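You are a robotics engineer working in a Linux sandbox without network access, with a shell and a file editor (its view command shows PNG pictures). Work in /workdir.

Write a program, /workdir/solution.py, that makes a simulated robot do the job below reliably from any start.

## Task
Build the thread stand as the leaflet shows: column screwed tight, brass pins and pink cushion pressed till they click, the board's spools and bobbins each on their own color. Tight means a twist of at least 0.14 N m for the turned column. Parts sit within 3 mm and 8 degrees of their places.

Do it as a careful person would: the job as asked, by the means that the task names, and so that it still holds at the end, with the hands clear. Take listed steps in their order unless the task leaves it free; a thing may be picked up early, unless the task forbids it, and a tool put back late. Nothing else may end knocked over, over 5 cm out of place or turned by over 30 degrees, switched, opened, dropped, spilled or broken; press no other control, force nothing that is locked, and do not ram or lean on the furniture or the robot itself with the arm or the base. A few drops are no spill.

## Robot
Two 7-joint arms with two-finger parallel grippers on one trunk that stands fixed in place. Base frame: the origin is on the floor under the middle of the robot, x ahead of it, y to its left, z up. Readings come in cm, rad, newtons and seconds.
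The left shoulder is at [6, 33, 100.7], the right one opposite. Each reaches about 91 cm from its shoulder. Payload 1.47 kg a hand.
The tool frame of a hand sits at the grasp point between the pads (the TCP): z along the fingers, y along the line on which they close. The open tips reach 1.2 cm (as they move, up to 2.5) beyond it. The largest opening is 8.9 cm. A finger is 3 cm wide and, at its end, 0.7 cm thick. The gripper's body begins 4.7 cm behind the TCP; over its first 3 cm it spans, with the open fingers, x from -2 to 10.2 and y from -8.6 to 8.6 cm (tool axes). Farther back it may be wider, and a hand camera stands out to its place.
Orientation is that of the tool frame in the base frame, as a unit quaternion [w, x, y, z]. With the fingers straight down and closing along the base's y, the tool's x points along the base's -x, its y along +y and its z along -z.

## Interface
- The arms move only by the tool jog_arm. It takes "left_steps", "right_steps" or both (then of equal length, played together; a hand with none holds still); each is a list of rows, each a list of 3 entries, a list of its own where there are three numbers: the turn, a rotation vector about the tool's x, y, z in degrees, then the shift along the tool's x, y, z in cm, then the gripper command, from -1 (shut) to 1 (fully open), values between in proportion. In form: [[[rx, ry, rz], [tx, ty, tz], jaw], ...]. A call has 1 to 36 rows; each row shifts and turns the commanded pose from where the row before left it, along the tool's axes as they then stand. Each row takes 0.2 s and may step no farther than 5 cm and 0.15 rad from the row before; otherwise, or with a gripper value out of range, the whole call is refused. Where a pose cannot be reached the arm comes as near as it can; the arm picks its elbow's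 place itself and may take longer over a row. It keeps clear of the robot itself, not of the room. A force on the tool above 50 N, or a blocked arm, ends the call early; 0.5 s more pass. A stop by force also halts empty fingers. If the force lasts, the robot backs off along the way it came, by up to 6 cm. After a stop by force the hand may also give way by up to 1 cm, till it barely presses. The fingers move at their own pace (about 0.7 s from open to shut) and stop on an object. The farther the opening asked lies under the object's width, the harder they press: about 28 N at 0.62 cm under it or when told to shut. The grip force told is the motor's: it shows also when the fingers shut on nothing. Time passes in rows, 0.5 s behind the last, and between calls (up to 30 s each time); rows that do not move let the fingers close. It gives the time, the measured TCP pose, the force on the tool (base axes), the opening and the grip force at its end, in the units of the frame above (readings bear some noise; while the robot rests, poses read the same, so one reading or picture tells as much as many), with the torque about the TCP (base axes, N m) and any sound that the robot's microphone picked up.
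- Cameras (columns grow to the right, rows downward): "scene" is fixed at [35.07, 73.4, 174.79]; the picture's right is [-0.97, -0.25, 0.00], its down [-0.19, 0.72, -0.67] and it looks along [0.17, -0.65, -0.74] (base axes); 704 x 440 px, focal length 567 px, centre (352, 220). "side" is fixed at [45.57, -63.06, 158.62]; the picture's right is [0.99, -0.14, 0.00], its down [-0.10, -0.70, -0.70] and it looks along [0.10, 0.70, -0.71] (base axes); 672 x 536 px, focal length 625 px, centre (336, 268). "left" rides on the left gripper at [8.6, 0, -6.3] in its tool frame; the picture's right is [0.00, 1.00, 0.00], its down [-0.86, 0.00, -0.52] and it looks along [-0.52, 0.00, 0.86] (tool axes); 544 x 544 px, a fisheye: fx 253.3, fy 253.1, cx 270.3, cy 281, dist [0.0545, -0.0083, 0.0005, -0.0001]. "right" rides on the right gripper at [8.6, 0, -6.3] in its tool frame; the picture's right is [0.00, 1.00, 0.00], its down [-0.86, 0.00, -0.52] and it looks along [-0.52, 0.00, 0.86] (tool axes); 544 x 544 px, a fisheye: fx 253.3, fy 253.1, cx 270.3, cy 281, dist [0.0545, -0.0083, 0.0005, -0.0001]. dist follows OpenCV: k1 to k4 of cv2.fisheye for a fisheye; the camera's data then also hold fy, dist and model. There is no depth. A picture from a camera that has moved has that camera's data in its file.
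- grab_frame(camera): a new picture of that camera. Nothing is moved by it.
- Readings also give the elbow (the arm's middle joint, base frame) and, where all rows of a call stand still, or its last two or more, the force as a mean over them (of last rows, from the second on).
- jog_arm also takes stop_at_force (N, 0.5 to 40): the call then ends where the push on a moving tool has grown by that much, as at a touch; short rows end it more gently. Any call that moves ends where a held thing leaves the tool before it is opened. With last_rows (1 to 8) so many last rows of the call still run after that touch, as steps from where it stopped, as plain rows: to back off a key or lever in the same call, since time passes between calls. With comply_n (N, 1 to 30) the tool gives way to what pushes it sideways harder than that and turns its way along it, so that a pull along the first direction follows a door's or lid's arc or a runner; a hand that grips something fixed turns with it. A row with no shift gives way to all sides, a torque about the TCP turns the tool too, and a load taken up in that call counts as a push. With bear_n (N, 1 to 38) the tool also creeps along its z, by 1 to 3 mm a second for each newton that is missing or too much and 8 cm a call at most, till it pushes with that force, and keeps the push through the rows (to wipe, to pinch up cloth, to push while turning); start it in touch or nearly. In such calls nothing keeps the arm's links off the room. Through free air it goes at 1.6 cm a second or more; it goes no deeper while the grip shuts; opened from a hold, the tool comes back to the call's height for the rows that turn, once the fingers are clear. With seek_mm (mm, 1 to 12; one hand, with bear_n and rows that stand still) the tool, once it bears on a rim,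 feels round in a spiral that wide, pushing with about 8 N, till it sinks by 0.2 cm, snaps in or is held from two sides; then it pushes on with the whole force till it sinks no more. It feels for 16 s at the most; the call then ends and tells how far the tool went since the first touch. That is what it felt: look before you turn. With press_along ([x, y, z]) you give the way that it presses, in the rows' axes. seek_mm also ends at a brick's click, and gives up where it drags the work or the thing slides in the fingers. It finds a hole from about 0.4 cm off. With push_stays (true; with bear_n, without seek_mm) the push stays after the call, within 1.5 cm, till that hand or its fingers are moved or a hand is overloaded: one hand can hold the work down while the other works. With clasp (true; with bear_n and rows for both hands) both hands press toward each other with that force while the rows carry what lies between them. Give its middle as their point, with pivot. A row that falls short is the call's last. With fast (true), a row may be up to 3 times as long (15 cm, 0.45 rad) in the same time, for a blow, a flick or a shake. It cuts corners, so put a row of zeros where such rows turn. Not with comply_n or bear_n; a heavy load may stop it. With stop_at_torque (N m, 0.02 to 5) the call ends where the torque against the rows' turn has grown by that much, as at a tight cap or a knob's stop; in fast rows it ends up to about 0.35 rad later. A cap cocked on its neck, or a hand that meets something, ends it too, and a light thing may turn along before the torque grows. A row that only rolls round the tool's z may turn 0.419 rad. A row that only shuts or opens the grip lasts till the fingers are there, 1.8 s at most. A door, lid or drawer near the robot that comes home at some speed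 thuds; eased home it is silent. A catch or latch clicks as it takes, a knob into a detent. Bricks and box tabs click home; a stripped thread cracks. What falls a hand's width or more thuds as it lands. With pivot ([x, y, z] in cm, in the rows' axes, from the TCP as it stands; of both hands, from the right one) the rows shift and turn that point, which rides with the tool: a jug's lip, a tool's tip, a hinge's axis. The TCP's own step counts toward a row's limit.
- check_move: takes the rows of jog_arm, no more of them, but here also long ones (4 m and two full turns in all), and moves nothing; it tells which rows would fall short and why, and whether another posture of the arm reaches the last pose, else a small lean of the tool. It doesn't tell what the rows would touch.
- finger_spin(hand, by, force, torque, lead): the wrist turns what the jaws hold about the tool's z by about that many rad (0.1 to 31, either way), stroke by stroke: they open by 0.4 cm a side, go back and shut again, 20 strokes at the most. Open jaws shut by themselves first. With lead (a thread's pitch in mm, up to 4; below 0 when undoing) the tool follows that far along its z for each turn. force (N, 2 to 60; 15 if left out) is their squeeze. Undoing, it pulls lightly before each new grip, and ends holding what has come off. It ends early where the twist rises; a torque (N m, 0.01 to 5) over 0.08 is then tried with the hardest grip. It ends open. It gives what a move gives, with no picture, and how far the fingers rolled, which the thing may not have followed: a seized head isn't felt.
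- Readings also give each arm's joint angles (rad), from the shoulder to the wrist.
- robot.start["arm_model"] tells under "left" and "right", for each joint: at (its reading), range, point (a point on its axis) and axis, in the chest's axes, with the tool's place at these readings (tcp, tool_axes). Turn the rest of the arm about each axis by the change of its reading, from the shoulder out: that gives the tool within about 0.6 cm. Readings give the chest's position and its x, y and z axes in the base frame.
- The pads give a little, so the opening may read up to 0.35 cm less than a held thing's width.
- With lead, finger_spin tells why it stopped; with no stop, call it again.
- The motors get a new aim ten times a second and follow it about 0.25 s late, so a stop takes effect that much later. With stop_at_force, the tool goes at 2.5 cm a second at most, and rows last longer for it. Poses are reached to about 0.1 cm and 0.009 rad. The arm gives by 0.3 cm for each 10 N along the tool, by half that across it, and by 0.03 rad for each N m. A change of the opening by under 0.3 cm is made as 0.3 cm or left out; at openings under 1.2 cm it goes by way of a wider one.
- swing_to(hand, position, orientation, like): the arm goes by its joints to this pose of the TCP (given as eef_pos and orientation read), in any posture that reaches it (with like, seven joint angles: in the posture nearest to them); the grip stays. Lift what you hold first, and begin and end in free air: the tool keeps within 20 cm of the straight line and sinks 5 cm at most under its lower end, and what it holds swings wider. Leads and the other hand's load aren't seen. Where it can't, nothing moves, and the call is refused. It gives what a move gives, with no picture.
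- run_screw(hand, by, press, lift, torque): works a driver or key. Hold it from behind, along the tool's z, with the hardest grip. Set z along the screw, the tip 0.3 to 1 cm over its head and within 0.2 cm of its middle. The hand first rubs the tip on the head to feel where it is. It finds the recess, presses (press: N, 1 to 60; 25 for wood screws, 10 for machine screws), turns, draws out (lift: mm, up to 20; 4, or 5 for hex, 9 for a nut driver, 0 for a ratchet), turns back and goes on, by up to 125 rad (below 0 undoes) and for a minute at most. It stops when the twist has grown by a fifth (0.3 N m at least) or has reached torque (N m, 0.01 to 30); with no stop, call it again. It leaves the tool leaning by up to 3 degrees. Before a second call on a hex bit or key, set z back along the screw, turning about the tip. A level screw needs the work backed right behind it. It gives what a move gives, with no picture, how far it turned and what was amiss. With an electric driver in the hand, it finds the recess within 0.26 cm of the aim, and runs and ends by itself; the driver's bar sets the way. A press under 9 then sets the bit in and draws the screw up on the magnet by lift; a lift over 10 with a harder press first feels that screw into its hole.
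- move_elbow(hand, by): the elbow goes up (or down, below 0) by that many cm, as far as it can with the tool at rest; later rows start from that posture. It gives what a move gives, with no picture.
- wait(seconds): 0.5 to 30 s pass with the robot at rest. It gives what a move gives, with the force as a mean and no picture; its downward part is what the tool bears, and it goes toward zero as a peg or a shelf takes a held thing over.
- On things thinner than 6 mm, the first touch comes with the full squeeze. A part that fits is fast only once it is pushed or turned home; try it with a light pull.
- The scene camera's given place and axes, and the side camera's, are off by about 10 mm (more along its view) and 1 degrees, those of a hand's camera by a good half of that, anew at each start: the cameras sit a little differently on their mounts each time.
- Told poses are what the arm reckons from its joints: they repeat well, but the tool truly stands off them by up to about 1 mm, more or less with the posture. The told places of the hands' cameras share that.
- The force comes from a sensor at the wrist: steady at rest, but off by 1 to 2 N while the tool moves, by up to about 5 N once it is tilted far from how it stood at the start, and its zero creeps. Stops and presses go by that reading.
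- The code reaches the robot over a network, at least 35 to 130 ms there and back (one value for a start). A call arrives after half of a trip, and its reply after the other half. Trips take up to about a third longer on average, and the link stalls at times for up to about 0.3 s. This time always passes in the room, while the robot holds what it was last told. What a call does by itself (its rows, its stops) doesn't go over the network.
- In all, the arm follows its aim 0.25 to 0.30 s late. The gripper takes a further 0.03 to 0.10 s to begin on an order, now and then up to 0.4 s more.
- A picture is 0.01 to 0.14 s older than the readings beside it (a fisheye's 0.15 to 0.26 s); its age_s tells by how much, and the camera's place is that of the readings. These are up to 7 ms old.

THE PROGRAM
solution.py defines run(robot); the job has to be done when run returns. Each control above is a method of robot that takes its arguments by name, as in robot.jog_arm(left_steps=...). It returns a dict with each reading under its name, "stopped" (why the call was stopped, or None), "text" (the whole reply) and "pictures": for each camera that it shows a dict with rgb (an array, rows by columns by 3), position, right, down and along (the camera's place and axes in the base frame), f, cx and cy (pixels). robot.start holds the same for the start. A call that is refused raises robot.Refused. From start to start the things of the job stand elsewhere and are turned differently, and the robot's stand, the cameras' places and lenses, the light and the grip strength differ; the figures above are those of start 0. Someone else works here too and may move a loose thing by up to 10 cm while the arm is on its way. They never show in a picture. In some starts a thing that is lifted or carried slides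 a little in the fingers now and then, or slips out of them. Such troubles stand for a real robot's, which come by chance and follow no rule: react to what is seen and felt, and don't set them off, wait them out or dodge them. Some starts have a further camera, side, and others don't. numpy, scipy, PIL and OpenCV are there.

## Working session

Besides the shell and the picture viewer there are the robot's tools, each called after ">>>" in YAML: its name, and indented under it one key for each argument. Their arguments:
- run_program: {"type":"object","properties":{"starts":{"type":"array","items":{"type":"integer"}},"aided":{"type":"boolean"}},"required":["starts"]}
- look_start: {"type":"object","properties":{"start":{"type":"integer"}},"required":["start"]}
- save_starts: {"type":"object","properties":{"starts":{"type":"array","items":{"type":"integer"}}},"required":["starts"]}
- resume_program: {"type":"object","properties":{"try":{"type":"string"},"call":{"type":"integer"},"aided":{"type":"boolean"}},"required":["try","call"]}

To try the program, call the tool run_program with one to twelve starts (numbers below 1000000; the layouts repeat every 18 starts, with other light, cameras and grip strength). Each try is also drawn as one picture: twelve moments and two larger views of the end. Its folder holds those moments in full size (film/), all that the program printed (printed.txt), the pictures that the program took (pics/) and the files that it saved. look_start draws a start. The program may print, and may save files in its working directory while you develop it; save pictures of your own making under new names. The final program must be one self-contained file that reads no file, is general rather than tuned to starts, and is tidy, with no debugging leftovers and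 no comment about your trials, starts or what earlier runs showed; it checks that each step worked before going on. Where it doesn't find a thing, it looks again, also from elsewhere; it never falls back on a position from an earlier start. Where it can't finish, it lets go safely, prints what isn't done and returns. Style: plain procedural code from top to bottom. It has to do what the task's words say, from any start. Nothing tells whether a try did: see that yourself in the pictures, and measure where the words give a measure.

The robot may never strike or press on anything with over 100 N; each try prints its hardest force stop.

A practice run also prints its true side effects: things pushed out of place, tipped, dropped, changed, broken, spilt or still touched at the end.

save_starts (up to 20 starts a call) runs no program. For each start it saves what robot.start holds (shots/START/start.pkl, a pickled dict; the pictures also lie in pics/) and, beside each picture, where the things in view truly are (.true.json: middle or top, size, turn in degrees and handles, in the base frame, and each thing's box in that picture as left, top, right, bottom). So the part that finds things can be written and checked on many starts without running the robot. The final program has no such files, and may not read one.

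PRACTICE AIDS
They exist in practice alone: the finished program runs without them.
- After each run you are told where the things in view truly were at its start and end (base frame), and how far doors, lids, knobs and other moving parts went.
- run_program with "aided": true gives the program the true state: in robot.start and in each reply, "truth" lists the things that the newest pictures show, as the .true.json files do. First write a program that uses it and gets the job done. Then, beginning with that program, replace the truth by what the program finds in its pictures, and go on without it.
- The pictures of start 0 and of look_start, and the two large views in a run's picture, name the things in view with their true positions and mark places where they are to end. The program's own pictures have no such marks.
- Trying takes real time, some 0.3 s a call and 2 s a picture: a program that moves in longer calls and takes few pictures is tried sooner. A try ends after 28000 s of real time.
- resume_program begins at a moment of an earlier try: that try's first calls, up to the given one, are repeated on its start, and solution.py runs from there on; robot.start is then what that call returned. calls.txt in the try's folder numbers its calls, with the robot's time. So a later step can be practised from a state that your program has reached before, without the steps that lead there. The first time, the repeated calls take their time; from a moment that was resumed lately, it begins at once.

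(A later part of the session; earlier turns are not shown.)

```bash
cd /workdir && ls -la . src && cat build.py && cat src/a_head.py
```

```text
.:
total 80
drwxr-xr-x  8 agent agent 4096 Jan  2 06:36 .
drwxr-xr-x 22 root  root  4096 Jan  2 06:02 ..
-rw-r--r--  1 agent agent  196 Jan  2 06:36 build.py
-rw-r--r--  1 agent agent 2425 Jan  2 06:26 cal0.py
-rw-r--r--  1 agent agent 1774 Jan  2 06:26 cam0.py
-rw-r--r--  1 agent agent 2364 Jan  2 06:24 devlib.py
-rw-r--r--  1 agent agent  293 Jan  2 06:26 fix0.pkl
-rw-r--r--  1 agent agent  635 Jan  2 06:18 lsall.py
-rw-r--r--  1 agent agent  916 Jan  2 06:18 mont.py
drwxr-xr-x  2 agent agent 4096 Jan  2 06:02 pics
drwxr-xr-x  6 agent agent 4096 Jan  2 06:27 runs
drwxr-xr-x 20 agent agent 4096 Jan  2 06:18 shots
-rw-r--r--  1 agent agent 4140 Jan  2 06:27 solution.py
drwxr-xr-x  2 agent agent 4096 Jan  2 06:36 src
drwxr-xr-x  3 agent agent 4096 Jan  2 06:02 start0
-rw-r--r--  1 agent agent  347 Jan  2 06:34 t.py
-rw-r--r--  1 agent agent 1668 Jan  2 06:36 tplan.py
drwxr-xr-x  2 agent agent 4096 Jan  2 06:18 v

src:
total 44
drwxr-xr-x 2 agent agent  4096 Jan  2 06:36 .
drwxr-xr-x 8 agent agent  4096 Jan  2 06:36 ..
-rw-r--r-- 1 agent agent  6366 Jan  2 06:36 a_head.py
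-rw-r--r-- 1 agent agent 12705 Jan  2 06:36 b_hand.py
-rw-r--r-- 1 agent agent  6260 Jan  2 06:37 d_plan.py
-rw-r--r-- 1 agent agent  1034 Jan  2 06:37 x_truth.py
import sys
# usage: build.py file1 file2 ... (names in src/, concatenated into solution.py)
open('solution.py','w').write(''.join(open('src/'+f+'.py').read() for f in sys.argv[1:]).rstrip()+'\n')
"""Builds the thread stand in the leaflet's order: column, pins, spools, bobbins, collar, cushion.

Lengths are in cm. A part is a body of revolution, placed by the middle of its foot and by its
axis from foot to top. The dict "job" carries the robot, its last reading and all that was seen.
"""
import itertools

import cv2
import numpy as np
from scipy.optimize import least_squares
from scipy.spatial.transform import Rotation

HANDS = ("left", "right")
COLOURS = ("yellow", "red", "green", "blue")
UP = np.array([0.0, 0.0, 1.0])
FINGERS_DOWN = np.diag([1.0, -1.0, -1.0])

# hull: cylinders (radius, from, to) that enclose the part; band: the stretch that the pads hold,
# with its width; least: the shortest line of contact that holds it; tilt: how far from upright it
# may be let go and still settles on its foot; two_way: either end may be the foot.
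KINDS = {
    "column": dict(hull=[(1.48, 0, 2.0), (1.3, 0, 9.1), (0.38, 9.1, 10.4)], band=(3.95, 8.55),
                   width=2.55, least=2.0, tilt=0, two_way=False),
    "pin": dict(hull=[(0.25, 0, 7.6)], band=(4.2, 7.6),
                width=0.5, least=1.6, tilt=0, two_way=True),
    "spool": dict(hull=[(1.6, 0, 4.0)], band=(0.0, 4.0),
                  width=3.1, least=1.4, tilt=10, two_way=True),
    "bobbin": dict(hull=[(1.0, 0, 1.2)], band=(0.0, 1.2),
                   width=2.0, least=0.7, tilt=30, two_way=True),
    "collar": dict(hull=[(2.8, 0, 1.6)], band=(0.3, 1.6),
                   width=5.55, least=0.7, tilt=30, two_way=False),
    "cushion": dict(hull=[(1.8, 0, 4.1), (2.35, 0.8, 3.8)], band=(1.3, 3.1),
                    width=4.65, least=1.1, tilt=10, two_way=False),
}

# The workplace in the frame of the base's top face: boxes as (from, to) along x, y and z.
BOARD = ((-10.0, 12.0), (-33.0, 33.0), (-4.0, -2.0))
TABLE = ((-14.0, 60.0), (-90.0, 90.0), (-9.0, -2.9))
PLATE = ((-6.6, 6.6), (-6.6, 6.6), (-4.0, 0.0))
FIXTURES = (
    BOARD, TABLE, PLATE,
    ((-7.8, 7.8), (-3.1, 3.1), (-4.0, -1.0)),      # jig
    ((-3.1, 3.1), (-7.8, 7.8), (-4.0, -1.0)),
    ((-7.0, -4.6), (-29.0, -10.4), (-4.0, -0.4)),  # pin rack
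    ((10.1, 12.0), (-20.3, 20.3), (-4.0, -0.4)),   # the leaflet's ledge
    ((27.0, 60.0), (-90.0, 90.0), (-4.0, 40.0)),   # the machines at the back
)
LEAFLET = dict(foot=np.array([11.0, 0.0, -2.0]), lean=np.radians(27), half_width=20.9, length=33.0)
WOOL_CONE = dict(foot=np.array([23.0, -27.0, -2.9]), radius=4.8, height=15.5)
HOLE_OFFSET, DOT_RADIUS = 4.1, 2.14


# ---------------------------------------------------------------- geometry

def unit(v):
    v = np.asarray(v, float)
    return v / np.maximum(np.linalg.norm(v, axis=-1, keepdims=True), 1e-9)


def turn(rotvec):
    return Rotation.from_rotvec(rotvec).as_matrix()


def angle_between(a, b):
    return np.degrees(np.arccos(np.clip(np.sum(unit(a) * unit(b), axis=-1), -1, 1)))


def frame_along(axis, beside=(0.0, 1.0, 0.0)):
    """Frames whose z is the axis and whose y lies as near to `beside` as it can."""
    z = unit(axis)
    x = np.cross(beside, z)
    x = unit(np.where(np.linalg.norm(x, axis=-1, keepdims=True) < 0.05, np.cross(UP, z), x))
    return np.stack([x, np.cross(z, x), z], axis=-1)


def length_of(kind):
    return max(top for _, _, top in KINDS[kind]["hull"])


def radius_of(kind):
    return max(radius for radius, _, _ in KINDS[kind]["hull"])


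def middle_of(part):
    return part["foot"] + part["axis"] * length_of(part["kind"]) / 2


def name_of(part):
    return (part.get("colour", "") + " " + part["kind"]).strip()


def placed(part, foot, axis):
    return dict(part, foot=np.asarray(foot, float), axis=unit(axis))


def reversed_part(part):
    return placed(part, part["foot"] + part["axis"] * length_of(part["kind"]), -part["axis"])


def on_stand(job, point):
    """A point of the base's frame, in the robot's frame."""
    return job["stand"]["origin"] + np.asarray(point, float) @ job["stand"]["axes"].T


def in_stand(job, point):
    return (point - job["stand"]["origin"]) @ job["stand"]["axes"]


def corner_distance(*excesses):
    """Signed distance from a shape, given how far a point lies beyond each pair of its faces."""
    outside = np.sqrt(sum(np.maximum(e, 0) ** 2 for e in excesses))
    return outside + np.minimum(np.maximum.reduce(excesses), 0)


def box_distance(points, box):
    return corner_distance(*[np.abs(points[..., i] - (a + b) / 2) - (b - a) / 2
                             for i, (a, b) in enumerate(box)])


def hull_distance(points, foot, axis, hull):
    offset = points - foot.astype(points.dtype)
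    along = offset @ axis.astype(points.dtype)
    across = np.sqrt(np.maximum(np.einsum("...i,...i", offset, offset) - along ** 2, 0))
    return np.minimum.reduce([corner_distance(across - r, np.abs(along - (a + b) / 2) - (b - a) / 2)
                              for r, a, b in hull])


def part_distance(points, part):
    return hull_distance(points, part["foot"], part["axis"], KINDS[part["kind"]]["hull"])


def fixture_distance(job, points):
    local = in_stand(job, points).astype(np.float32)
    found = [box_distance(local, box) for box in FIXTURES]
    found.append(hull_distance(local, WOOL_CONE["foot"], UP, [(WOOL_CONE["radius"], 0, WOOL_CONE["height"])]))
    x, y, z = np.moveaxis(local - LEAFLET["foot"].astype(np.float32), -1, 0)
    sin, cos = float(np.sin(LEAFLET["lean"])), float(np.cos(LEAFLET["lean"]))
    found.append(corner_distance(z * sin - x * cos, np.abs(y) - LEAFLET["half_width"],
                                 x * sin + z * cos - LEAFLET["length"]))
    return np.minimum.reduce(found)


def scene_distance(job, points, parts):
    """Distance of points from the fixtures and from these parts."""
    points = np.asarray(points, np.float32)
    flat = points.reshape(-1, 3)
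    distance = fixture_distance(job, flat)
    for part in parts:
        reach = np.hypot(length_of(part["kind"]) / 2, radius_of(part["kind"])) + 7
        offset = flat - middle_of(part).astype(np.float32)
        near = np.einsum("ij,ij->i", offset, offset) < reach ** 2
        distance[near] = np.minimum(distance[near], part_distance(flat[near], part))
    return distance.reshape(points.shape[:-1])


def other_parts(job, part=None):
    """The parts whose place is known, without this one."""
    return [p for p in job["parts"] if "foot" in p and (part is None or p["id"] != part["id"])]
```

```bash
cd /workdir && cat src/b_hand.py && cat src/d_plan.py && cat src/x_truth.py && cat tplan.py
```

```text
# ---------------------------------------------------------------- the hand and what it may touch

def tip_reach(width):
    """How far the finger tips stand beyond the TCP at this opening."""
    return np.sqrt(5.5 ** 2 - (width / 2 - 0.9) ** 2) - 3.0


def finger_balls(width):
    """Balls (x, y, z, radius) in the tool frame that fill both fingers."""
    pad, tip = width / 2, tip_reach(width)
    balls = [(x, pad + y, tip, 0) for x in (-1.5, 0, 1.5) for y in (0, 0.7)]
    balls += [(x, pad + 1.35, tip - 1.1, 0) for x in (-1.5, 0, 1.5)]
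    balls += [(x, pad + 0.35, tip - 0.55, 0.35) for x in (-1.15, -0.55, 0, 0.55, 1.15)]
    balls += [(x, pad + 0.68, tip - z, 0.7) for x in (-0.9, 0, 0.9) for z in (1.6, 2.5, 3.4, 4.2)]
    return np.array([(x, side * y, z, r) for x, y, z, r in balls for side in (-1, 1)])


def body_balls(width):
    """Balls that fill the links, the gripper's body, its camera and the wrist."""
    pad, tip = width / 2, tip_reach(width)
    bend = np.arcsin((pad - 0.9) / 5.5) + 0.42
    knuckle = np.array([3.5 + 5 * np.sin(bend), -9.1 + 5 * np.cos(bend)])
    joint, root = np.array([pad + 2.6, tip - 6.1]), np.array([pad + 1.1, tip - 4.6])
    links = [(0, *knuckle, 0.9), (0, *(knuckle + joint) / 2, 0.9), (0, *(knuckle + (3.5, -9.1)) / 2, 0.9)]
    links += [(x, *at, 0.9) for x in (-0.7, 0.7) for at in (joint, root, (joint + root) / 2, (root + (2, -7.6)) / 2)]
    balls = [(x, side * y, z, r) for x, y, z, r in links for side in (-1, 1)]
    balls += [(x, y, -5.6, 1.0) for x in (-1.5, -0.5, 0.5, 1.5) for y in np.linspace(-4.2, 4.2, 8)]
    balls += [(0, y, z, r) for y, z, r in [(-2.6, -8, 3.0), (0, -8, 3.0), (2.6, -8, 3.0), (-1.7, -11, 3.5), (1.7, -11, 3.5)]]
    balls += [(0, 0, -14, 4.4), (0, 0, -17, 5.4), (0, 0, -21, 5), (0, 0, -25, 5)]
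    balls += [(-4.4, y, z, 1.5) for y in (-0.8, 0.8) for z in (-8.6, -10.9)]
    balls += [(9.2, 0, -7.9, 2.2), (7.2, 0, -9.9, 0.8), (5.9, 0, -10.9, 0.8), (4.6, 0, -11.9, 0.8)]
    return np.array(balls)


def part_balls(part):
    """Points on the rims of a part, as balls without size."""
    angles = np.arange(10) * np.pi / 5
    ring = np.c_[np.cos(angles), np.sin(angles), 0 * angles] @ frame_along(part["axis"]).T
    points = [part["foot"] + height * part["axis"] + radius * ring
              for radius, low, high in KINDS[part["kind"]]["hull"]
              for height in np.linspace(low, high, 2 + int((high - low) / 1.5))]
    return np.pad(np.concatenate(points), ((0, 0), (0, 1)))


def ball_clearance(job, positions, frames, balls, parts):
    """For each tool pose, the least room between these balls and the scene."""
    least = []
    for i in range(0, len(positions), 500):
        points = positions[i:i + 500, None] + balls[:, :3] @ frames[i:i + 500].transpose(0, 2, 1)
        least.append((scene_distance(job, points, parts) - balls[:, 3]).min(axis=1))
    return np.concatenate(least) if least else np.zeros(0)


def wrist_clearance(job, positions, frames):
    """The room under the last joint, which may hang 7.6 cm below the axis of a leaning tool."""
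    along = frames[:, :, 2]
    joint = positions - 24.7 * along - 7.6 * (UP - along * along[:, 2:])
    return scene_distance(job, joint, other_parts(job)) - 6.0


def reach_margin(job, hand, positions, frames):
    """How much farther the arm could stretch at these tool poses."""
    along = frames[..., 2]
    wrist = positions - 24.7 * along - job["shoulder"][hand]
    axial = np.sum(wrist * along, axis=-1)
    radial = np.sqrt(np.maximum(np.sum(wrist ** 2, axis=-1) - axial ** 2, 0))
    return 64.6 - np.hypot(axial, radial - 7.6)


def bearing(job, hand, positions):
    offset = positions - job["shoulder"][hand]
    return np.arctan2(offset[..., 1], offset[..., 0])


def coordinates(job, hand, positions, frames):
    """Tool poses as (x, y, z, lean about x, lean about y, roll); roll counts from the arm's bearing."""
    along = frames[..., 2]
    lean = unit(np.cross(-UP, along)) * np.arccos(np.clip(-along[..., 2:], -1, 1))
    side = np.einsum("...ji,...j->...i", turn(lean), frames[..., 0])
    roll = np.arctan2(side[..., 1], side[..., 0]) - bearing(job, hand, positions)
    return np.concatenate([positions, lean[..., :2], ((roll + np.pi) % (2 * np.pi) - np.pi)[..., None]], axis=-1)


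def poses_at(job, hand, coords):
    positions = coords[..., :3]
    yaw = coords[..., 5] + bearing(job, hand, positions)
    lean = np.concatenate([coords[..., 3:5], 0 * coords[..., :1]], axis=-1)
    return positions, turn(lean) @ turn(yaw[..., None] * UP) @ FINGERS_DOWN


def comfort(job, hand, positions, frames, rise):
    """How well the arm can take these poses and rise from them; -inf where it cannot."""
    coords = coordinates(job, hand, positions, frames)
    reach = np.minimum(reach_margin(job, hand, positions, frames),
                       reach_margin(job, hand, positions + rise * UP, frames))
    lean, roll = np.degrees(np.hypot(coords[:, 3], coords[:, 4])), np.degrees(np.abs(coords[:, 5]))
    score = 0.3 * np.minimum(reach, 2.5) - (lean / 60) ** 2 - 0.4 * (roll / 140) ** 2
    return np.where((reach > 0.6) & (lean < 72) & (roll < 145), score, -np.inf)


# ---------------------------------------------------------------- moving

def call(job, control, **arguments):
    reply = getattr(job["robot"], control)(**arguments)
    job["reading"] = reply
    return reply


def pose_of(job, hand):
    w, x, y, z = job["reading"][hand + "_orientation"]
    return np.array(job["reading"][hand + "_eef_pos"]), Rotation.from_quat([x, y, z, w]).as_matrix()


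def width_of(job, hand):
    return job["reading"][hand + "_width"]


def force_on(job, hand):
    return np.array(job["reading"].get(hand + "_mean force", job["reading"][hand + "_force"]))


def rows_through(job, hand, positions, frames):
    """The rows that lead from the present pose through these poses."""
    position, frame = pose_of(job, hand)
    rows = []
    for next_position, next_frame in zip(positions, frames):
        rotation = Rotation.from_matrix(frame.T @ next_frame).as_rotvec(degrees=True)
        rows.append([rotation.tolist(), ((next_position - position) @ frame).tolist(), job["jaw"][hand]])
        position, frame = next_position, next_frame
    return rows


def still_rows(job, hand, count):
    return [[[0, 0, 0], [0, 0, 0], job["jaw"][hand]] for _ in range(count)]


def jog(job, hand, rows, **options):
    """Plays rows; returns why they were stopped, or None."""
    for i in range(0, len(rows), 36):
        stopped = call(job, "jog_arm", **{hand + "_steps": rows[i:i + 36]}, **options)["stopped"]
        if stopped:
            return stopped
    return None


def shift(job, hand, offset, step=1.0, **options):
    """Moves the tool along a straight line without turning it."""
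    count = max(1, int(np.ceil(np.linalg.norm(offset) / step)))
    row = [[0, 0, 0], (np.asarray(offset) @ pose_of(job, hand)[1] / count).tolist(), job["jaw"][hand]]
    return jog(job, hand, [row] * count, **options)


def set_opening(job, hand, width):
    job["jaw"][hand] = float(np.clip(width / 4.44 - 1, -1, 1))
    jog(job, hand, still_rows(job, hand, 1))


def spread(waypoints, step, step_angle):
    """Coordinates along the straight stretches between waypoints, without the first."""
    coords = []
    for a, b in zip(waypoints, waypoints[1:]):
        distance = np.linalg.norm(b[:3] - a[:3])
        angle = np.linalg.norm(b[3:] - a[3:]) + distance / 40
        count = int(np.ceil(max(distance / step, angle / step_angle, 1e-6)))
        coords += [a + (b - a) * (i + 1) / count for i in range(count)]
    return np.array(coords)


def move_straight(job, hand, position, frame, step=2.0, **options):
    ends = [coordinates(job, hand, *pose_of(job, hand)), coordinates(job, hand, position, frame)]
    return jog(job, hand, rows_through(job, hand, *poses_at(job, hand, spread(ends, step, 0.13))), **options)


def settle_at(job, hand, position, frame, **options):
    """Goes to a nearby pose and corrects what the joints' steps leave over."""
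    stopped = move_straight(job, hand, position, frame, **options)
    for _ in range(2):
        if stopped or np.linalg.norm(pose_of(job, hand)[0] - position) < 0.08:
            break
        stopped = move_straight(job, hand, position, frame, **options)
    return stopped


def routes(job, hand, start, goal, loaded):
    """Waypoint lists from start to goal, the short and low ones first."""
    rng = np.random.default_rng(0)
    found = []
    for trial in range(500):
        boldness = min(1.0, trial / 250)
        first, last = start.copy(), goal.copy()
        level = min(start[2], goal[2]) + rng.uniform(0, 8 + 14 * boldness)
        for point in (first, last):
            if rng.random() < 0.3:
                point[:3] -= poses_at(job, hand, point)[1][:, 2] * rng.uniform(2, 8)
            else:
                point[2] = max(point[2], level - rng.uniform(0, 8) * rng.integers(2))
        via = first + (last - first) * rng.uniform(0.1, 0.9)
        if rng.random() < 0.7:
            via[2] = max(via[2], level)
            via[:2] += rng.normal((-4, 0), 5) * boldness
            via[3:] = first[3:] + (last[3:] - first[3:]) * rng.random(3)
            heading = bearing(job, hand, via[:3])
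            via[3:5] += np.array([np.sin(heading), -np.cos(heading)]) * rng.uniform(0, 0.6) * boldness
        found.append(np.array([start, first, via, last, goal]))
    found.append(np.array([start, *np.linspace(start, goal, 5)[1:]]))
    found = np.array(found)
    steps = np.diff(found, axis=1)
    lengths = np.linalg.norm(steps[..., :3], axis=2) + 4 * np.linalg.norm(steps[..., 3:], axis=2)
    heights = (found[:, 1:, 2] + found[:, :-1, 2]) / 2 - min(start[2], goal[2])
    cost = (lengths * (1 + (0.15 if loaded else 0) * heights)).sum(axis=1)
    return found[np.argsort(cost)]


def in_reach(job, hand, positions, frames):
    """Asks the robot whether the arm can follow these poses."""
    keep = np.unique(np.linspace(len(positions) - 1, 0, min(30, len(positions))).round().astype(int))
    rows = rows_through(job, hand, positions[keep], frames[keep])
    return "fall short" not in job["robot"].check_move(**{hand + "_steps": rows})["text"]


def find_route(job, hand, position, frame, width):
    """Coordinates of a way to this pose on which the hand and its load touch nothing, or None."""
    load = job["load"][hand]
    parts = other_parts(job, load)
    balls = [finger_balls(width), body_balls(width)] + ([part_balls(load)] if load else [])
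    balls = np.concatenate(balls)
    start, goal = coordinates(job, hand, *pose_of(job, hand)), coordinates(job, hand, position, frame)
    ends = ball_clearance(job, *poses_at(job, hand, np.array([start, goal])), balls, parts)
    refusals = 0
    for waypoints in routes(job, hand, start, goal, load is not None):
        coords = spread(waypoints, 1.0, 0.07)
        positions, frames = poses_at(job, hand, coords)
        if reach_margin(job, hand, positions, frames).min() < 0.3:
            continue
        if load:
            carried = in_stand(job, positions + frames @ middle_of(load))[:, 0]
            if carried.min() < min(carried[0], carried[-1], BOARD[0][0] + 3) - 0.3:
                continue
        needed = np.minimum.reduce([ends[0] - 0.15 + 0.2 * np.linalg.norm(positions - start[:3], axis=1),
                                    ends[1] - 0.15 + 0.2 * np.linalg.norm(positions - goal[:3], axis=1),
                                    np.full(len(coords), 1.3)])
        if any((ball_clearance(job, positions[i::4], frames[i::4], balls, parts) < needed[i::4]).any() for i in range(4)):
            continue
        if wrist_clearance(job, positions, frames).min() < 0:
            continue
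        if in_reach(job, hand, positions, frames):
            return waypoints
        refusals += 1
        if refusals > 5:
            break
    return None


def travel(job, hand, position, frame, opening=None):
    """Takes the hand to a pose through free air; an empty hand may change its opening on the way."""
    width = width_of(job, hand)
    if opening is not None and opening < width - 0.3 and width > 8:
        set_opening(job, hand, opening)
        width = opening
    waypoints = find_route(job, hand, position, frame, width if opening is None else max(width, opening))
    if waypoints is None:
        return False
    if opening is not None:
        job["jaw"][hand] = float(np.clip(opening / 4.44 - 1, -1, 1))
    coords = spread(waypoints, 2.0 if job["load"][hand] else 3.5, 0.135)
    stopped = jog(job, hand, rows_through(job, hand, *poses_at(job, hand, coords)))
    return not stopped and np.linalg.norm(pose_of(job, hand)[0] - position) < 1.0


# ---------------------------------------------------------------- choosing grips

def holds_for(part):
    """The ways to hold a part: its foot and axis in the tool frame, and how firm each is.

    A hold is set by the slant of the fingers against the axis, by the height of their lowest
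    corner over the foot, and by how far their farthest corner goes past the axis.
    """
    kind = KINDS[part["kind"]]
    low, high = kind["band"]
    if part["kind"] == "pin" and abs(part["axis"][2]) < 0.7:
        low = 2.6
    heights = 0.22 + np.arange(-12, 15) * np.clip((high - low) / 7, 0.16, 0.5)
    pasts = (0.16, 0.45, 0.75, 1.05, 1.3, 1.5, 1.9, 2.4)
    slant, height, past = (g.ravel() for g in np.meshgrid(np.radians(np.arange(-165, 181, 15)), heights, pasts))
    sin, cos, tip = np.sin(slant), np.cos(slant), tip_reach(kind["width"])
    axes = np.c_[sin, 0 * sin, -cos]
    across = np.c_[cos, 0 * sin, sin] * np.where(sin < -1e-6, -1, 1)[:, None]
    feet = tip * UP - (height + 1.5 * np.abs(sin))[:, None] * axes - (past - 1.5 * np.abs(cos))[:, None] * across
    line = feet[:, None] + np.linspace(low, high, 41)[:, None] * axes[:, None]
    inside = np.minimum(tip - line[..., 2], 1.5 - np.abs(line[..., 0]))
    touching = (inside > 0.1) & (line[..., 2] > tip - 3.8)
    contact = touching.mean(axis=1) * (high - low)
    inside = (inside * touching).sum(axis=1) / np.maximum(touching.sum(axis=1), 1)
    aside = np.abs((line[..., 0] * touching).sum(axis=1)) / np.maximum(touching.sum(axis=1), 1)
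    good = (contact >= kind["least"]) & (inside >= min(0.38, radius_of(part["kind"]) * 0.55))
    firmness = np.minimum(contact / kind["least"], 1.5) + 0.9 * np.minimum(inside, 0.9) - 0.3 * aside
    return feet[good], axes[good], firmness[good]


def poses_around(part, feet, axes, count=24):
    """For each hold, the tool poses round the part's axis at which the held part stands as `part` does."""
    beside = np.cross(UP, part["axis"]) if abs(part["axis"][2]) < 0.99 else (0, 1, 0)
    around = frame_along(part["axis"], unit(beside)) @ turn(np.arange(count)[:, None] * 2 * np.pi / count * UP)
    frames = around[None] @ frame_along(axes).transpose(0, 2, 1)[:, None]
    return part["foot"] - np.einsum("hkij,hj->hki", frames, feet), frames


def rate_poses(job, part, positions, frames, opening, rise, wanted=None, hands=HANDS):
    """Scores, for each hand, of tool poses that take or leave the part; -inf where they collide."""
    shape = positions.shape[:-1]
    positions, frames = positions.reshape(-1, 3), frames.reshape(-1, 3, 3)
    scores = np.array([comfort(job, hand, positions, frames, rise) if hand in hands
                       else np.full(len(positions), -np.inf) for hand in HANDS])
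    if wanted is not None:
        scores[~np.broadcast_to(wanted, (2,) + shape).reshape(2, -1)] = -np.inf
    alive = np.flatnonzero(np.isfinite(scores).any(axis=0))
    others = other_parts(job, part)
    room = np.full(len(positions), -np.inf)
    room[alive] = np.minimum(wrist_clearance(job, positions[alive], frames[alive]), 1.0)
    shut, wide = finger_balls(KINDS[part["kind"]]["width"]), finger_balls(opening)
    tips = np.concatenate([shut[:12], wide[:12]])
    checks = ((tips, [], 0.1, 2.0), (wide, others, 0.1, 1.0), (body_balls(opening), others + [part], 0.3, 1.0))
    for balls, parts, least, weight in checks:
        alive = alive[room[alive] > 0]
        room[alive] = np.minimum(room[alive], weight * (ball_clearance(job, positions[alive], frames[alive], balls, parts) - least))
    scores = np.where(room > 0, scores + 1.5 * np.sqrt(np.maximum(room, 0)), -np.inf)
    return scores.reshape((2,) + shape)


def grip_options(job, part, opening):
    """All ways to take the part as it lies, with each hand's scores by hold and by turn."""
    options = []
    for version in [part, reversed_part(part)] if KINDS[part["kind"]]["two_way"] else [part]:
        if version["axis"][2] < -0.5 and KINDS[part["kind"]]["two_way"]:
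            continue
        feet, axes, firmness = holds_for(version)
        positions, frames = poses_around(version, feet, axes)
        scores = rate_poses(job, version, positions, frames, opening, 3.5) + firmness[:, None]
        options.append(dict(part=version, feet=feet, axes=axes, positions=positions, frames=frames,
                            scores=scores, opening=opening))
    return options


def plans_to(job, options, goal, rise):
    """Plans that take the part with one grip to the goal, the best first."""
    plans = []
    for option in options:
        usable = np.isfinite(option["scores"]).any(axis=2)
        holds = np.flatnonzero(usable.any(axis=0))
        if not len(holds):
            continue
        positions, frames = poses_around(goal, option["feet"][holds], option["axes"][holds])
        ends = rate_poses(job, goal, positions, frames, option["opening"], rise, usable[:, holds, None])
        totals = option["scores"][:, holds] + ends.max(axis=2, keepdims=True)
        for flat in np.argsort(-totals, axis=None)[:40]:
            side, index, around = np.unravel_index(flat, totals.shape)
            if np.isfinite(totals[side, index, around]):
                hold = holds[index]
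                plans.append(dict(score=totals[side, index, around], hand=HANDS[side], part=option["part"], goal=goal,
                                  load=placed(option["part"], option["feet"][hold], option["axes"][hold]),
                                  position=option["positions"][hold, around], frame=option["frames"][hold, around],
                                  opening=option["opening"]))
    return sorted(plans, key=lambda plan: -plan["score"])


def leaving_poses(job, hand, goal, rise, opening):
    """Tool poses that put the hand's load at the goal, the best first."""
    load = job["load"][hand]
    positions, frames = poses_around(goal, load["foot"][None], load["axis"][None], 48)
    scores = rate_poses(job, goal, positions, frames, opening, rise, hands=[hand])[HANDS.index(hand), 0]
    roll = coordinates(job, hand, positions[0], frames[0])[:, 5] - coordinates(job, hand, *pose_of(job, hand))[5]
    scores = scores - 0.1 * np.abs(roll)
    return [(positions[0, i], frames[0, i]) for i in np.argsort(-scores) if np.isfinite(scores[i])]


def truth_parts(things):
    parts=[]
    for t in things:
        n=t['name']; kind=[k for k in ('collar','column','cushion','pin','spool','bobbin') if k in n]
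        if not kind or 'base' in n: continue
        kind=kind[0]; a=np.radians(t['yaw']-90); b=np.radians(t['tilt'])
        axis=np.array([np.sin(b)*np.cos(a),np.sin(b)*np.sin(a),np.cos(b)])
        p=dict(kind=kind,axis=axis,foot=np.array(t['centre'])-axis*t['size'][2]/2,id=len(parts))
        if kind in('spool','bobbin'): p['colour']=n.split()[0]
        parts.append(p)
    return parts
def truth_job(robot,start,things):
    parts=truth_parts(things)
    pins=[p for p in parts if p['kind']=='pin']
    top=max(pins,key=lambda p:p['foot'][1])['foot']
    job=dict(robot=robot,reading=start,jaw={h:1 for h in HANDS},load={h:None for h in HANDS},parts=parts)
    job['shoulder']={h:np.array(start['arm_model'][h]['point'][0])+start['chest position'] for h in HANDS}
    job['stand']=dict(origin=np.array([top[0]+5.8,top[1]+12.5,88.9]),axes=np.eye(3))
    return job
import json,glob,pickle,sys,time
exec(''.join(open('src/'+f+'.py').read() for f in ('a_head','b_hand','d_plan','x_truth')))
np.set_printoptions(precision=2,suppress=True)
def load(s):
    d=pickle.load(open(f'shots/{s}/start.pkl','rb')); seen={}
    for f in glob.glob(f'shots/{s}/pics/*.true.json'):
        for t in json.load(open(f))['things']: seen[(t['name'],tuple(t['centre']))]=t
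    return truth_job(None,d,[seen[k] for k in sorted(seen)])
SG=dict(yellow=(-1,-1),red=(-1,1),green=(1,-1),blue=(1,1))
if __name__=='__main__':
  for s in map(int,sys.argv[1:]):
    job=load(s); print('start',s,job['stand']['origin'])
    P=job['parts']; pins=[p for p in P if p['kind']=='pin']
    seq=[(p,(0,0,0),2.5) for p in P if p['kind']=='column']+[(p,(4.1*SG[c][0],4.1*SG[c][1],-1.2),2.2) for p,c in zip(pins[::-1],('blue','red','green','yellow'))]
    for k,z,r in (('spool',0,7.2),('bobbin',4,3.2)): seq+=[(p,(4.1*SG[p['colour']][0],4.1*SG[p['colour']][1],z),r) for p in P if p['kind']==k]
    seq+=[(p,(0,0,9.1),2.0) for p in P if p['kind']=='collar']+[(p,(0,0,9.5),2.0) for p in P if p['kind']=='cushion']
    for p,g,r in seq:
        t=time.time(); o=grip_options(job,p,KINDS[p['kind']]['width']+1.0); goal=placed(p,on_stand(job,g),UP)
        pl=plans_to(job,o,goal,r)
        n=sum(np.isfinite(x['scores']).sum(axis=(1,2)) for x in o)
        print('  ',name_of(p).ljust(14),'tilt %3d'%angle_between(p['axis'],UP),n,'%.1fs'%(time.time()-t),'NONE' if not pl else '%s score %.2f slant %d lean %d'%(pl[0]['hand'],pl[0]['score'],np.degrees(np.arctan2(pl[0]['load']['axis'][0],-pl[0]['load']['axis'][2])),angle_between(pl[0]['frame'][:,2],-UP)))
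        p.update(goal)
```

```bash
cd /workdir && cat devlib.py cam0.py cal0.py mont.py lsall.py
```

```text
import numpy as np, pickle
from scipy.spatial.transform import Rotation as Rot
np.set_printoptions(precision=3,suppress=True,linewidth=160)
def rot_of(q): return Rot.from_quat([q[1],q[2],q[3],q[0]]).as_matrix()
def quat_of(R):
    q=Rot.from_matrix(R).as_quat(); return [float(q[3]),float(q[0]),float(q[1]),float(q[2])]
DOWN=np.diag([-1.,1,-1])
def Rz(a): return Rot.from_euler('z',a,degrees=True).as_matrix()
def Ry(a): return Rot.from_euler('y',a,degrees=True).as_matrix()
def Rx(a): return Rot.from_euler('x',a,degrees=True).as_matrix()
def tool(yaw,lean=0):
    "yaw: azimuth of the camera side; lean>0: fingers point toward the camera side"
    return Rz(yaw)@Ry(-lean)@np.diag([1.,-1,-1])
S={'jaw':{'left':1,'right':1}}
def rows_to(p0,R0,p1,R1,jaw,step=4.5):
    rv=Rot.from_matrix(R0.T@R1).as_rotvec()
    n=int(max(1,np.ceil(np.linalg.norm(p1-p0)/step),np.ceil(np.linalg.norm(rv)/0.14)))
    rows=[];R=R0
    for i in range(n):
        rows.append([list(map(float,np.degrees(rv/n))),list(map(float,R.T@((p1-p0)/n))),jaw])
        R=R@Rot.from_rotvec(rv/n).as_matrix()
    return rows
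def pose(h):
    r=S['r']; return np.array(r[h+'_eef_pos']),rot_of(r[h+'_orientation'])
def go(robot,h,p,R,jaw=None,step=4.5,quiet=False,**kw):
    if jaw is None: jaw=S['jaw'][h]
    S['jaw'][h]=jaw
    rows=rows_to(*pose(h),np.array(p,float),R,jaw,step)
    for i in range(0,len(rows),36):
        S['r']=robot.jog_arm(**{h+'_steps':rows[i:i+36]},**kw)
    r=S['r']
    if not quiet: print('go',h,np.array(p),'err',np.array(r[h+'_eef_pos'])-p,np.round(np.degrees(Rot.from_matrix(R.T@rot_of(r[h+'_orientation'])).as_rotvec()),2),r['stopped'],'F',r[h+'_force'],'w',r[h+'_width'],r[h+'_gripper_force'])
    return r
Z=lambda j:[[0,0,0],[0,0,0],j]
SHOTS=[]
def shot(robot,h,tag=''):
    r=robot.grab_frame(camera=h)
    p=dict(r['pictures'][h]); p['hand']=h; p['tag']=tag
    p['reading']={k:v for k,v in S['r'].items() if k not in('pictures','text')}
    p['truth']=r.get('truth')
    SHOTS.append(p); return p
def dump(robot):
    pickle.dump({'shots':SHOTS,'arm_model':robot.start['arm_model']},open('shots.pkl','wb'))
def settle(robot):
    S['r']=robot.wait(seconds=0.5)
def aim(target,yaw,lean,dist):
    "tool pose whose camera looks at target from dist"
    R=tool(yaw,lean); a=R@np.array([-.52,0,.855])
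    return np.array(target)-dist*a-R@np.array([8.6,0,-6.3]),R
import numpy as np, cv2, pickle
from scipy.spatial.transform import Rotation as Rot
from scipy.optimize import least_squares
from scipy.ndimage import map_coordinates
np.set_printoptions(precision=3,suppress=True,linewidth=160)
def campose(s,fix=None):
    A=np.array([s['right'],s['down'],s['along']],float).T
    U,_,V=np.linalg.svd(A); A=U@V
    p=np.array(s['position'],float)
    if fix is not None:
        p=p+A@fix[:3]; A=A@Rot.from_rotvec(fix[3:6]).as_matrix()
    return p,A
def project(s,P,fix=None):
    p,A=campose(s,fix); c=(np.asarray(P)-p)@A
    r=np.hypot(c[...,0],c[...,1])+1e-9
    if 'dist' in s:
        t=np.arctan2(r,c[...,2]); k=s['dist']; t2=t*t
        d=t*(1+t2*(k[0]+t2*(k[1]+t2*(k[2]+t2*k[3]))))/r
    else: d=1/c[...,2]
    uv=np.stack([s['f']*d*c[...,0],s.get('fy',s['f'])*d*c[...,1]],-1)
    if fix is not None and len(fix)>6:
        uv=uv*(1+fix[6])
        if len(fix)>7: uv=uv+fix[7:9]
    return uv+[s['cx'],s['cy']]
def plane_view(s,o,ex,ey,half,res,fix=None):
    n=int(half[0]/res); m=int(half[1]/res)
    u,v=np.meshgrid(np.arange(-n,n+1)*res,np.arange(-m,m+1)*res)
    P=np.array(o)+u[...,None]*np.array(ex)+v[...,None]*np.array(ey)
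    uv=project(s,P,fix).astype(np.float32)
    return cv2.remap(np.ascontiguousarray(s['rgb'][:,:,::-1]),uv[...,0],uv[...,1],cv2.INTER_CUBIC)
def grid(im,half,res,step=1):
    n=int(half[0]/res); m=int(half[1]/res); o=im.copy()
    for k in np.arange(-int(half[0]),int(half[0])+.01,step):
        x=int(round(n+k/res)); cv2.line(o,(x,0),(x,im.shape[0]),(255,255,0) if k%5 else (0,255,255),1)
    for k in np.arange(-int(half[1]),int(half[1])+.01,step):
        y=int(round(m+k/res)); cv2.line(o,(0,y),(im.shape[1],y),(255,255,0) if k%5 else (0,255,255),1)
    return cv2.addWeighted(im,.65,o,.35,0)
from cam0 import *
S=[s for s in pickle.load(open('runs/004_start0/shots.pkl','rb'))['shots'] if s['tag']=='cal']
sg=np.array([[-1,-1],[-1,1],[1,-1],[1,1]])
def holes(b):
    c,s=np.cos(b[3]),np.sin(b[3])
    xy=sg*b[4]@np.array([[c,s],[-s,c]])+b[:2]
    return np.c_[xy,np.full(4,b[2])]
out={}
for h in ('right','left'):
    V=[s for s in S if s['hand']==h]
    b=np.array([59,-1,88.9,0,4.3])
    obs=[]
    for s in V:
        g=cv2.GaussianBlur(s['rgb'].max(2).astype(np.float32),(0,0),1.5)
        o=[]
        for u in project(s,holes(b)):
            x,y=int(u[0]),int(u[1]); w=g[y-14:y+15,x-14:x+15]
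            j,i=np.unravel_index(w.argmin(),w.shape); o.append([x-14+i,y-14+j])
        obs.append(o)
    obs=np.array(obs,float)
    def res(x): return np.concatenate([(project(s,holes(x[6:]),x[:6])-o).ravel() for s,o in zip(V,obs)])
    r=least_squares(res,np.r_[np.zeros(6),b],loss='soft_l1'); x=r.x
    print(h,x[:3],np.degrees(x[3:6]),x[6:],res(x).std())
    # edge fit of the dots
    x=np.r_[x,2.1]
    a=np.linspace(0,2*np.pi,48,endpoint=False); ring=np.c_[np.cos(a),np.sin(a),0*a]
    for nf in (6,7,9):
      x=np.r_[x[:6],np.zeros(nf-6),x[-6:]]
      for it in range(3):
        E=[]
        for s in V:
            im=cv2.GaussianBlur(s['rgb'].astype(np.float32),(0,0),0.7)
            P=(holes(x[nf:])[:,None]+x[-1]*ring).reshape(-1,3); P2=(holes(x[nf:])[:,None]+x[-1]*np.c_[np.cos(a+.01),np.sin(a+.01),0*a]).reshape(-1,3)
            u=project(s,P,x[:nf]); t=project(s,P2,x[:nf])-u; t/=np.linalg.norm(t,axis=1)[:,None]; n=np.c_[t[:,1],-t[:,0]]
            d=np.arange(-3,3.01,.25); q=u[:,None]+d[None,:,None]*n[:,None]
            c=cv2.remap(im,q[...,0].astype(np.float32),q[...,1].astype(np.float32),cv2.INTER_CUBIC)
            g=np.linalg.norm(c[:,4:]-c[:,:-4],axis=2); k=g[:,1:-1].argmax(1)+1; i=np.arange(len(k))
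            den=g[i,k-1]-2*g[i,k]+g[i,k+1]; off=d[2:-2][k]+.25*np.clip(.5*(g[i,k-1]-g[i,k+1])/np.minimum(den,-1e-6),-1,1)
            E.append((u+off[:,None]*n,n))
        def res2(x): 
            P=(holes(x[nf:])[:,None]+x[-1]*ring).reshape(-1,3)
            return np.concatenate([((project(s,P,x[:nf])-e)*n).sum(1) for s,(e,n) in zip(V,E)])
        x=least_squares(res2,x,loss='cauchy',f_scale=.5).x
      r=res2(x).reshape(len(V),-1)
      print(h,nf,x[:3],np.degrees(x[3:6]),x[6:nf],x[nf:],np.median(abs(r),1))
      if nf==6: out[h]=x[:6]
pickle.dump(out,open('fix0.pkl','wb'))
import sys,cv2,numpy as np
def mont(files,out,cols,scale=1.0,crop=None,labels=None):
    ims=[]
    for i,f in enumerate(files):
        im=cv2.imread(f) if isinstance(f,str) else f
        if crop: im=im[crop[1]:crop[3],crop[0]:crop[2]]
        im=cv2.resize(im,None,fx=scale,fy=scale,interpolation=cv2.INTER_CUBIC if scale>1 else cv2.INTER_AREA)
        lab=labels[i] if labels else (f[-30:] if isinstance(f,str) else '')
        cv2.putText(im,lab,(3,14),0,0.45,(0,0,0),3);cv2.putText(im,lab,(3,14),0,0.45,(0,255,255),1)
        ims.append(im)
    h=max(i.shape[0] for i in ims);w=max(i.shape[1] for i in ims)
    rows=(len(ims)+cols-1)//cols
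    M=np.zeros((rows*h,cols*w,3),np.uint8)
    for i,im in enumerate(ims): M[(i//cols)*h:(i//cols)*h+im.shape[0],(i%cols)*w:(i%cols)*w+im.shape[1]]=im
    cv2.imwrite(out,M)
if __name__=='__main__':
    mont(sys.argv[4:],sys.argv[1],int(sys.argv[2]),float(sys.argv[3]))
import json,glob,pickle,sys
for s in map(int,sys.argv[1:]):
    d=pickle.load(open(f'shots/{s}/start.pkl','rb'))
    print('== start',s,list(d['pictures']),d['left_eef_pos'],d['right_eef_pos'],d['chest position'],d['chest axes'][0])
    seen={}
    for f in glob.glob(f'shots/{s}/pics/*.true.json'):
        for t in json.load(open(f))['things']:
            seen[(t['name'],tuple(t['centre']))]=t
    for k in sorted(seen):
        t=seen[k]; print('  ',t['name'].ljust(24),t['centre'],t['size'],t['yaw'],t['tilt'],t['foot_top_z'], {a:b for a,b in t.items() if a not in('name','centre','size','yaw','tilt','foot_top_z','box')} or '')
```

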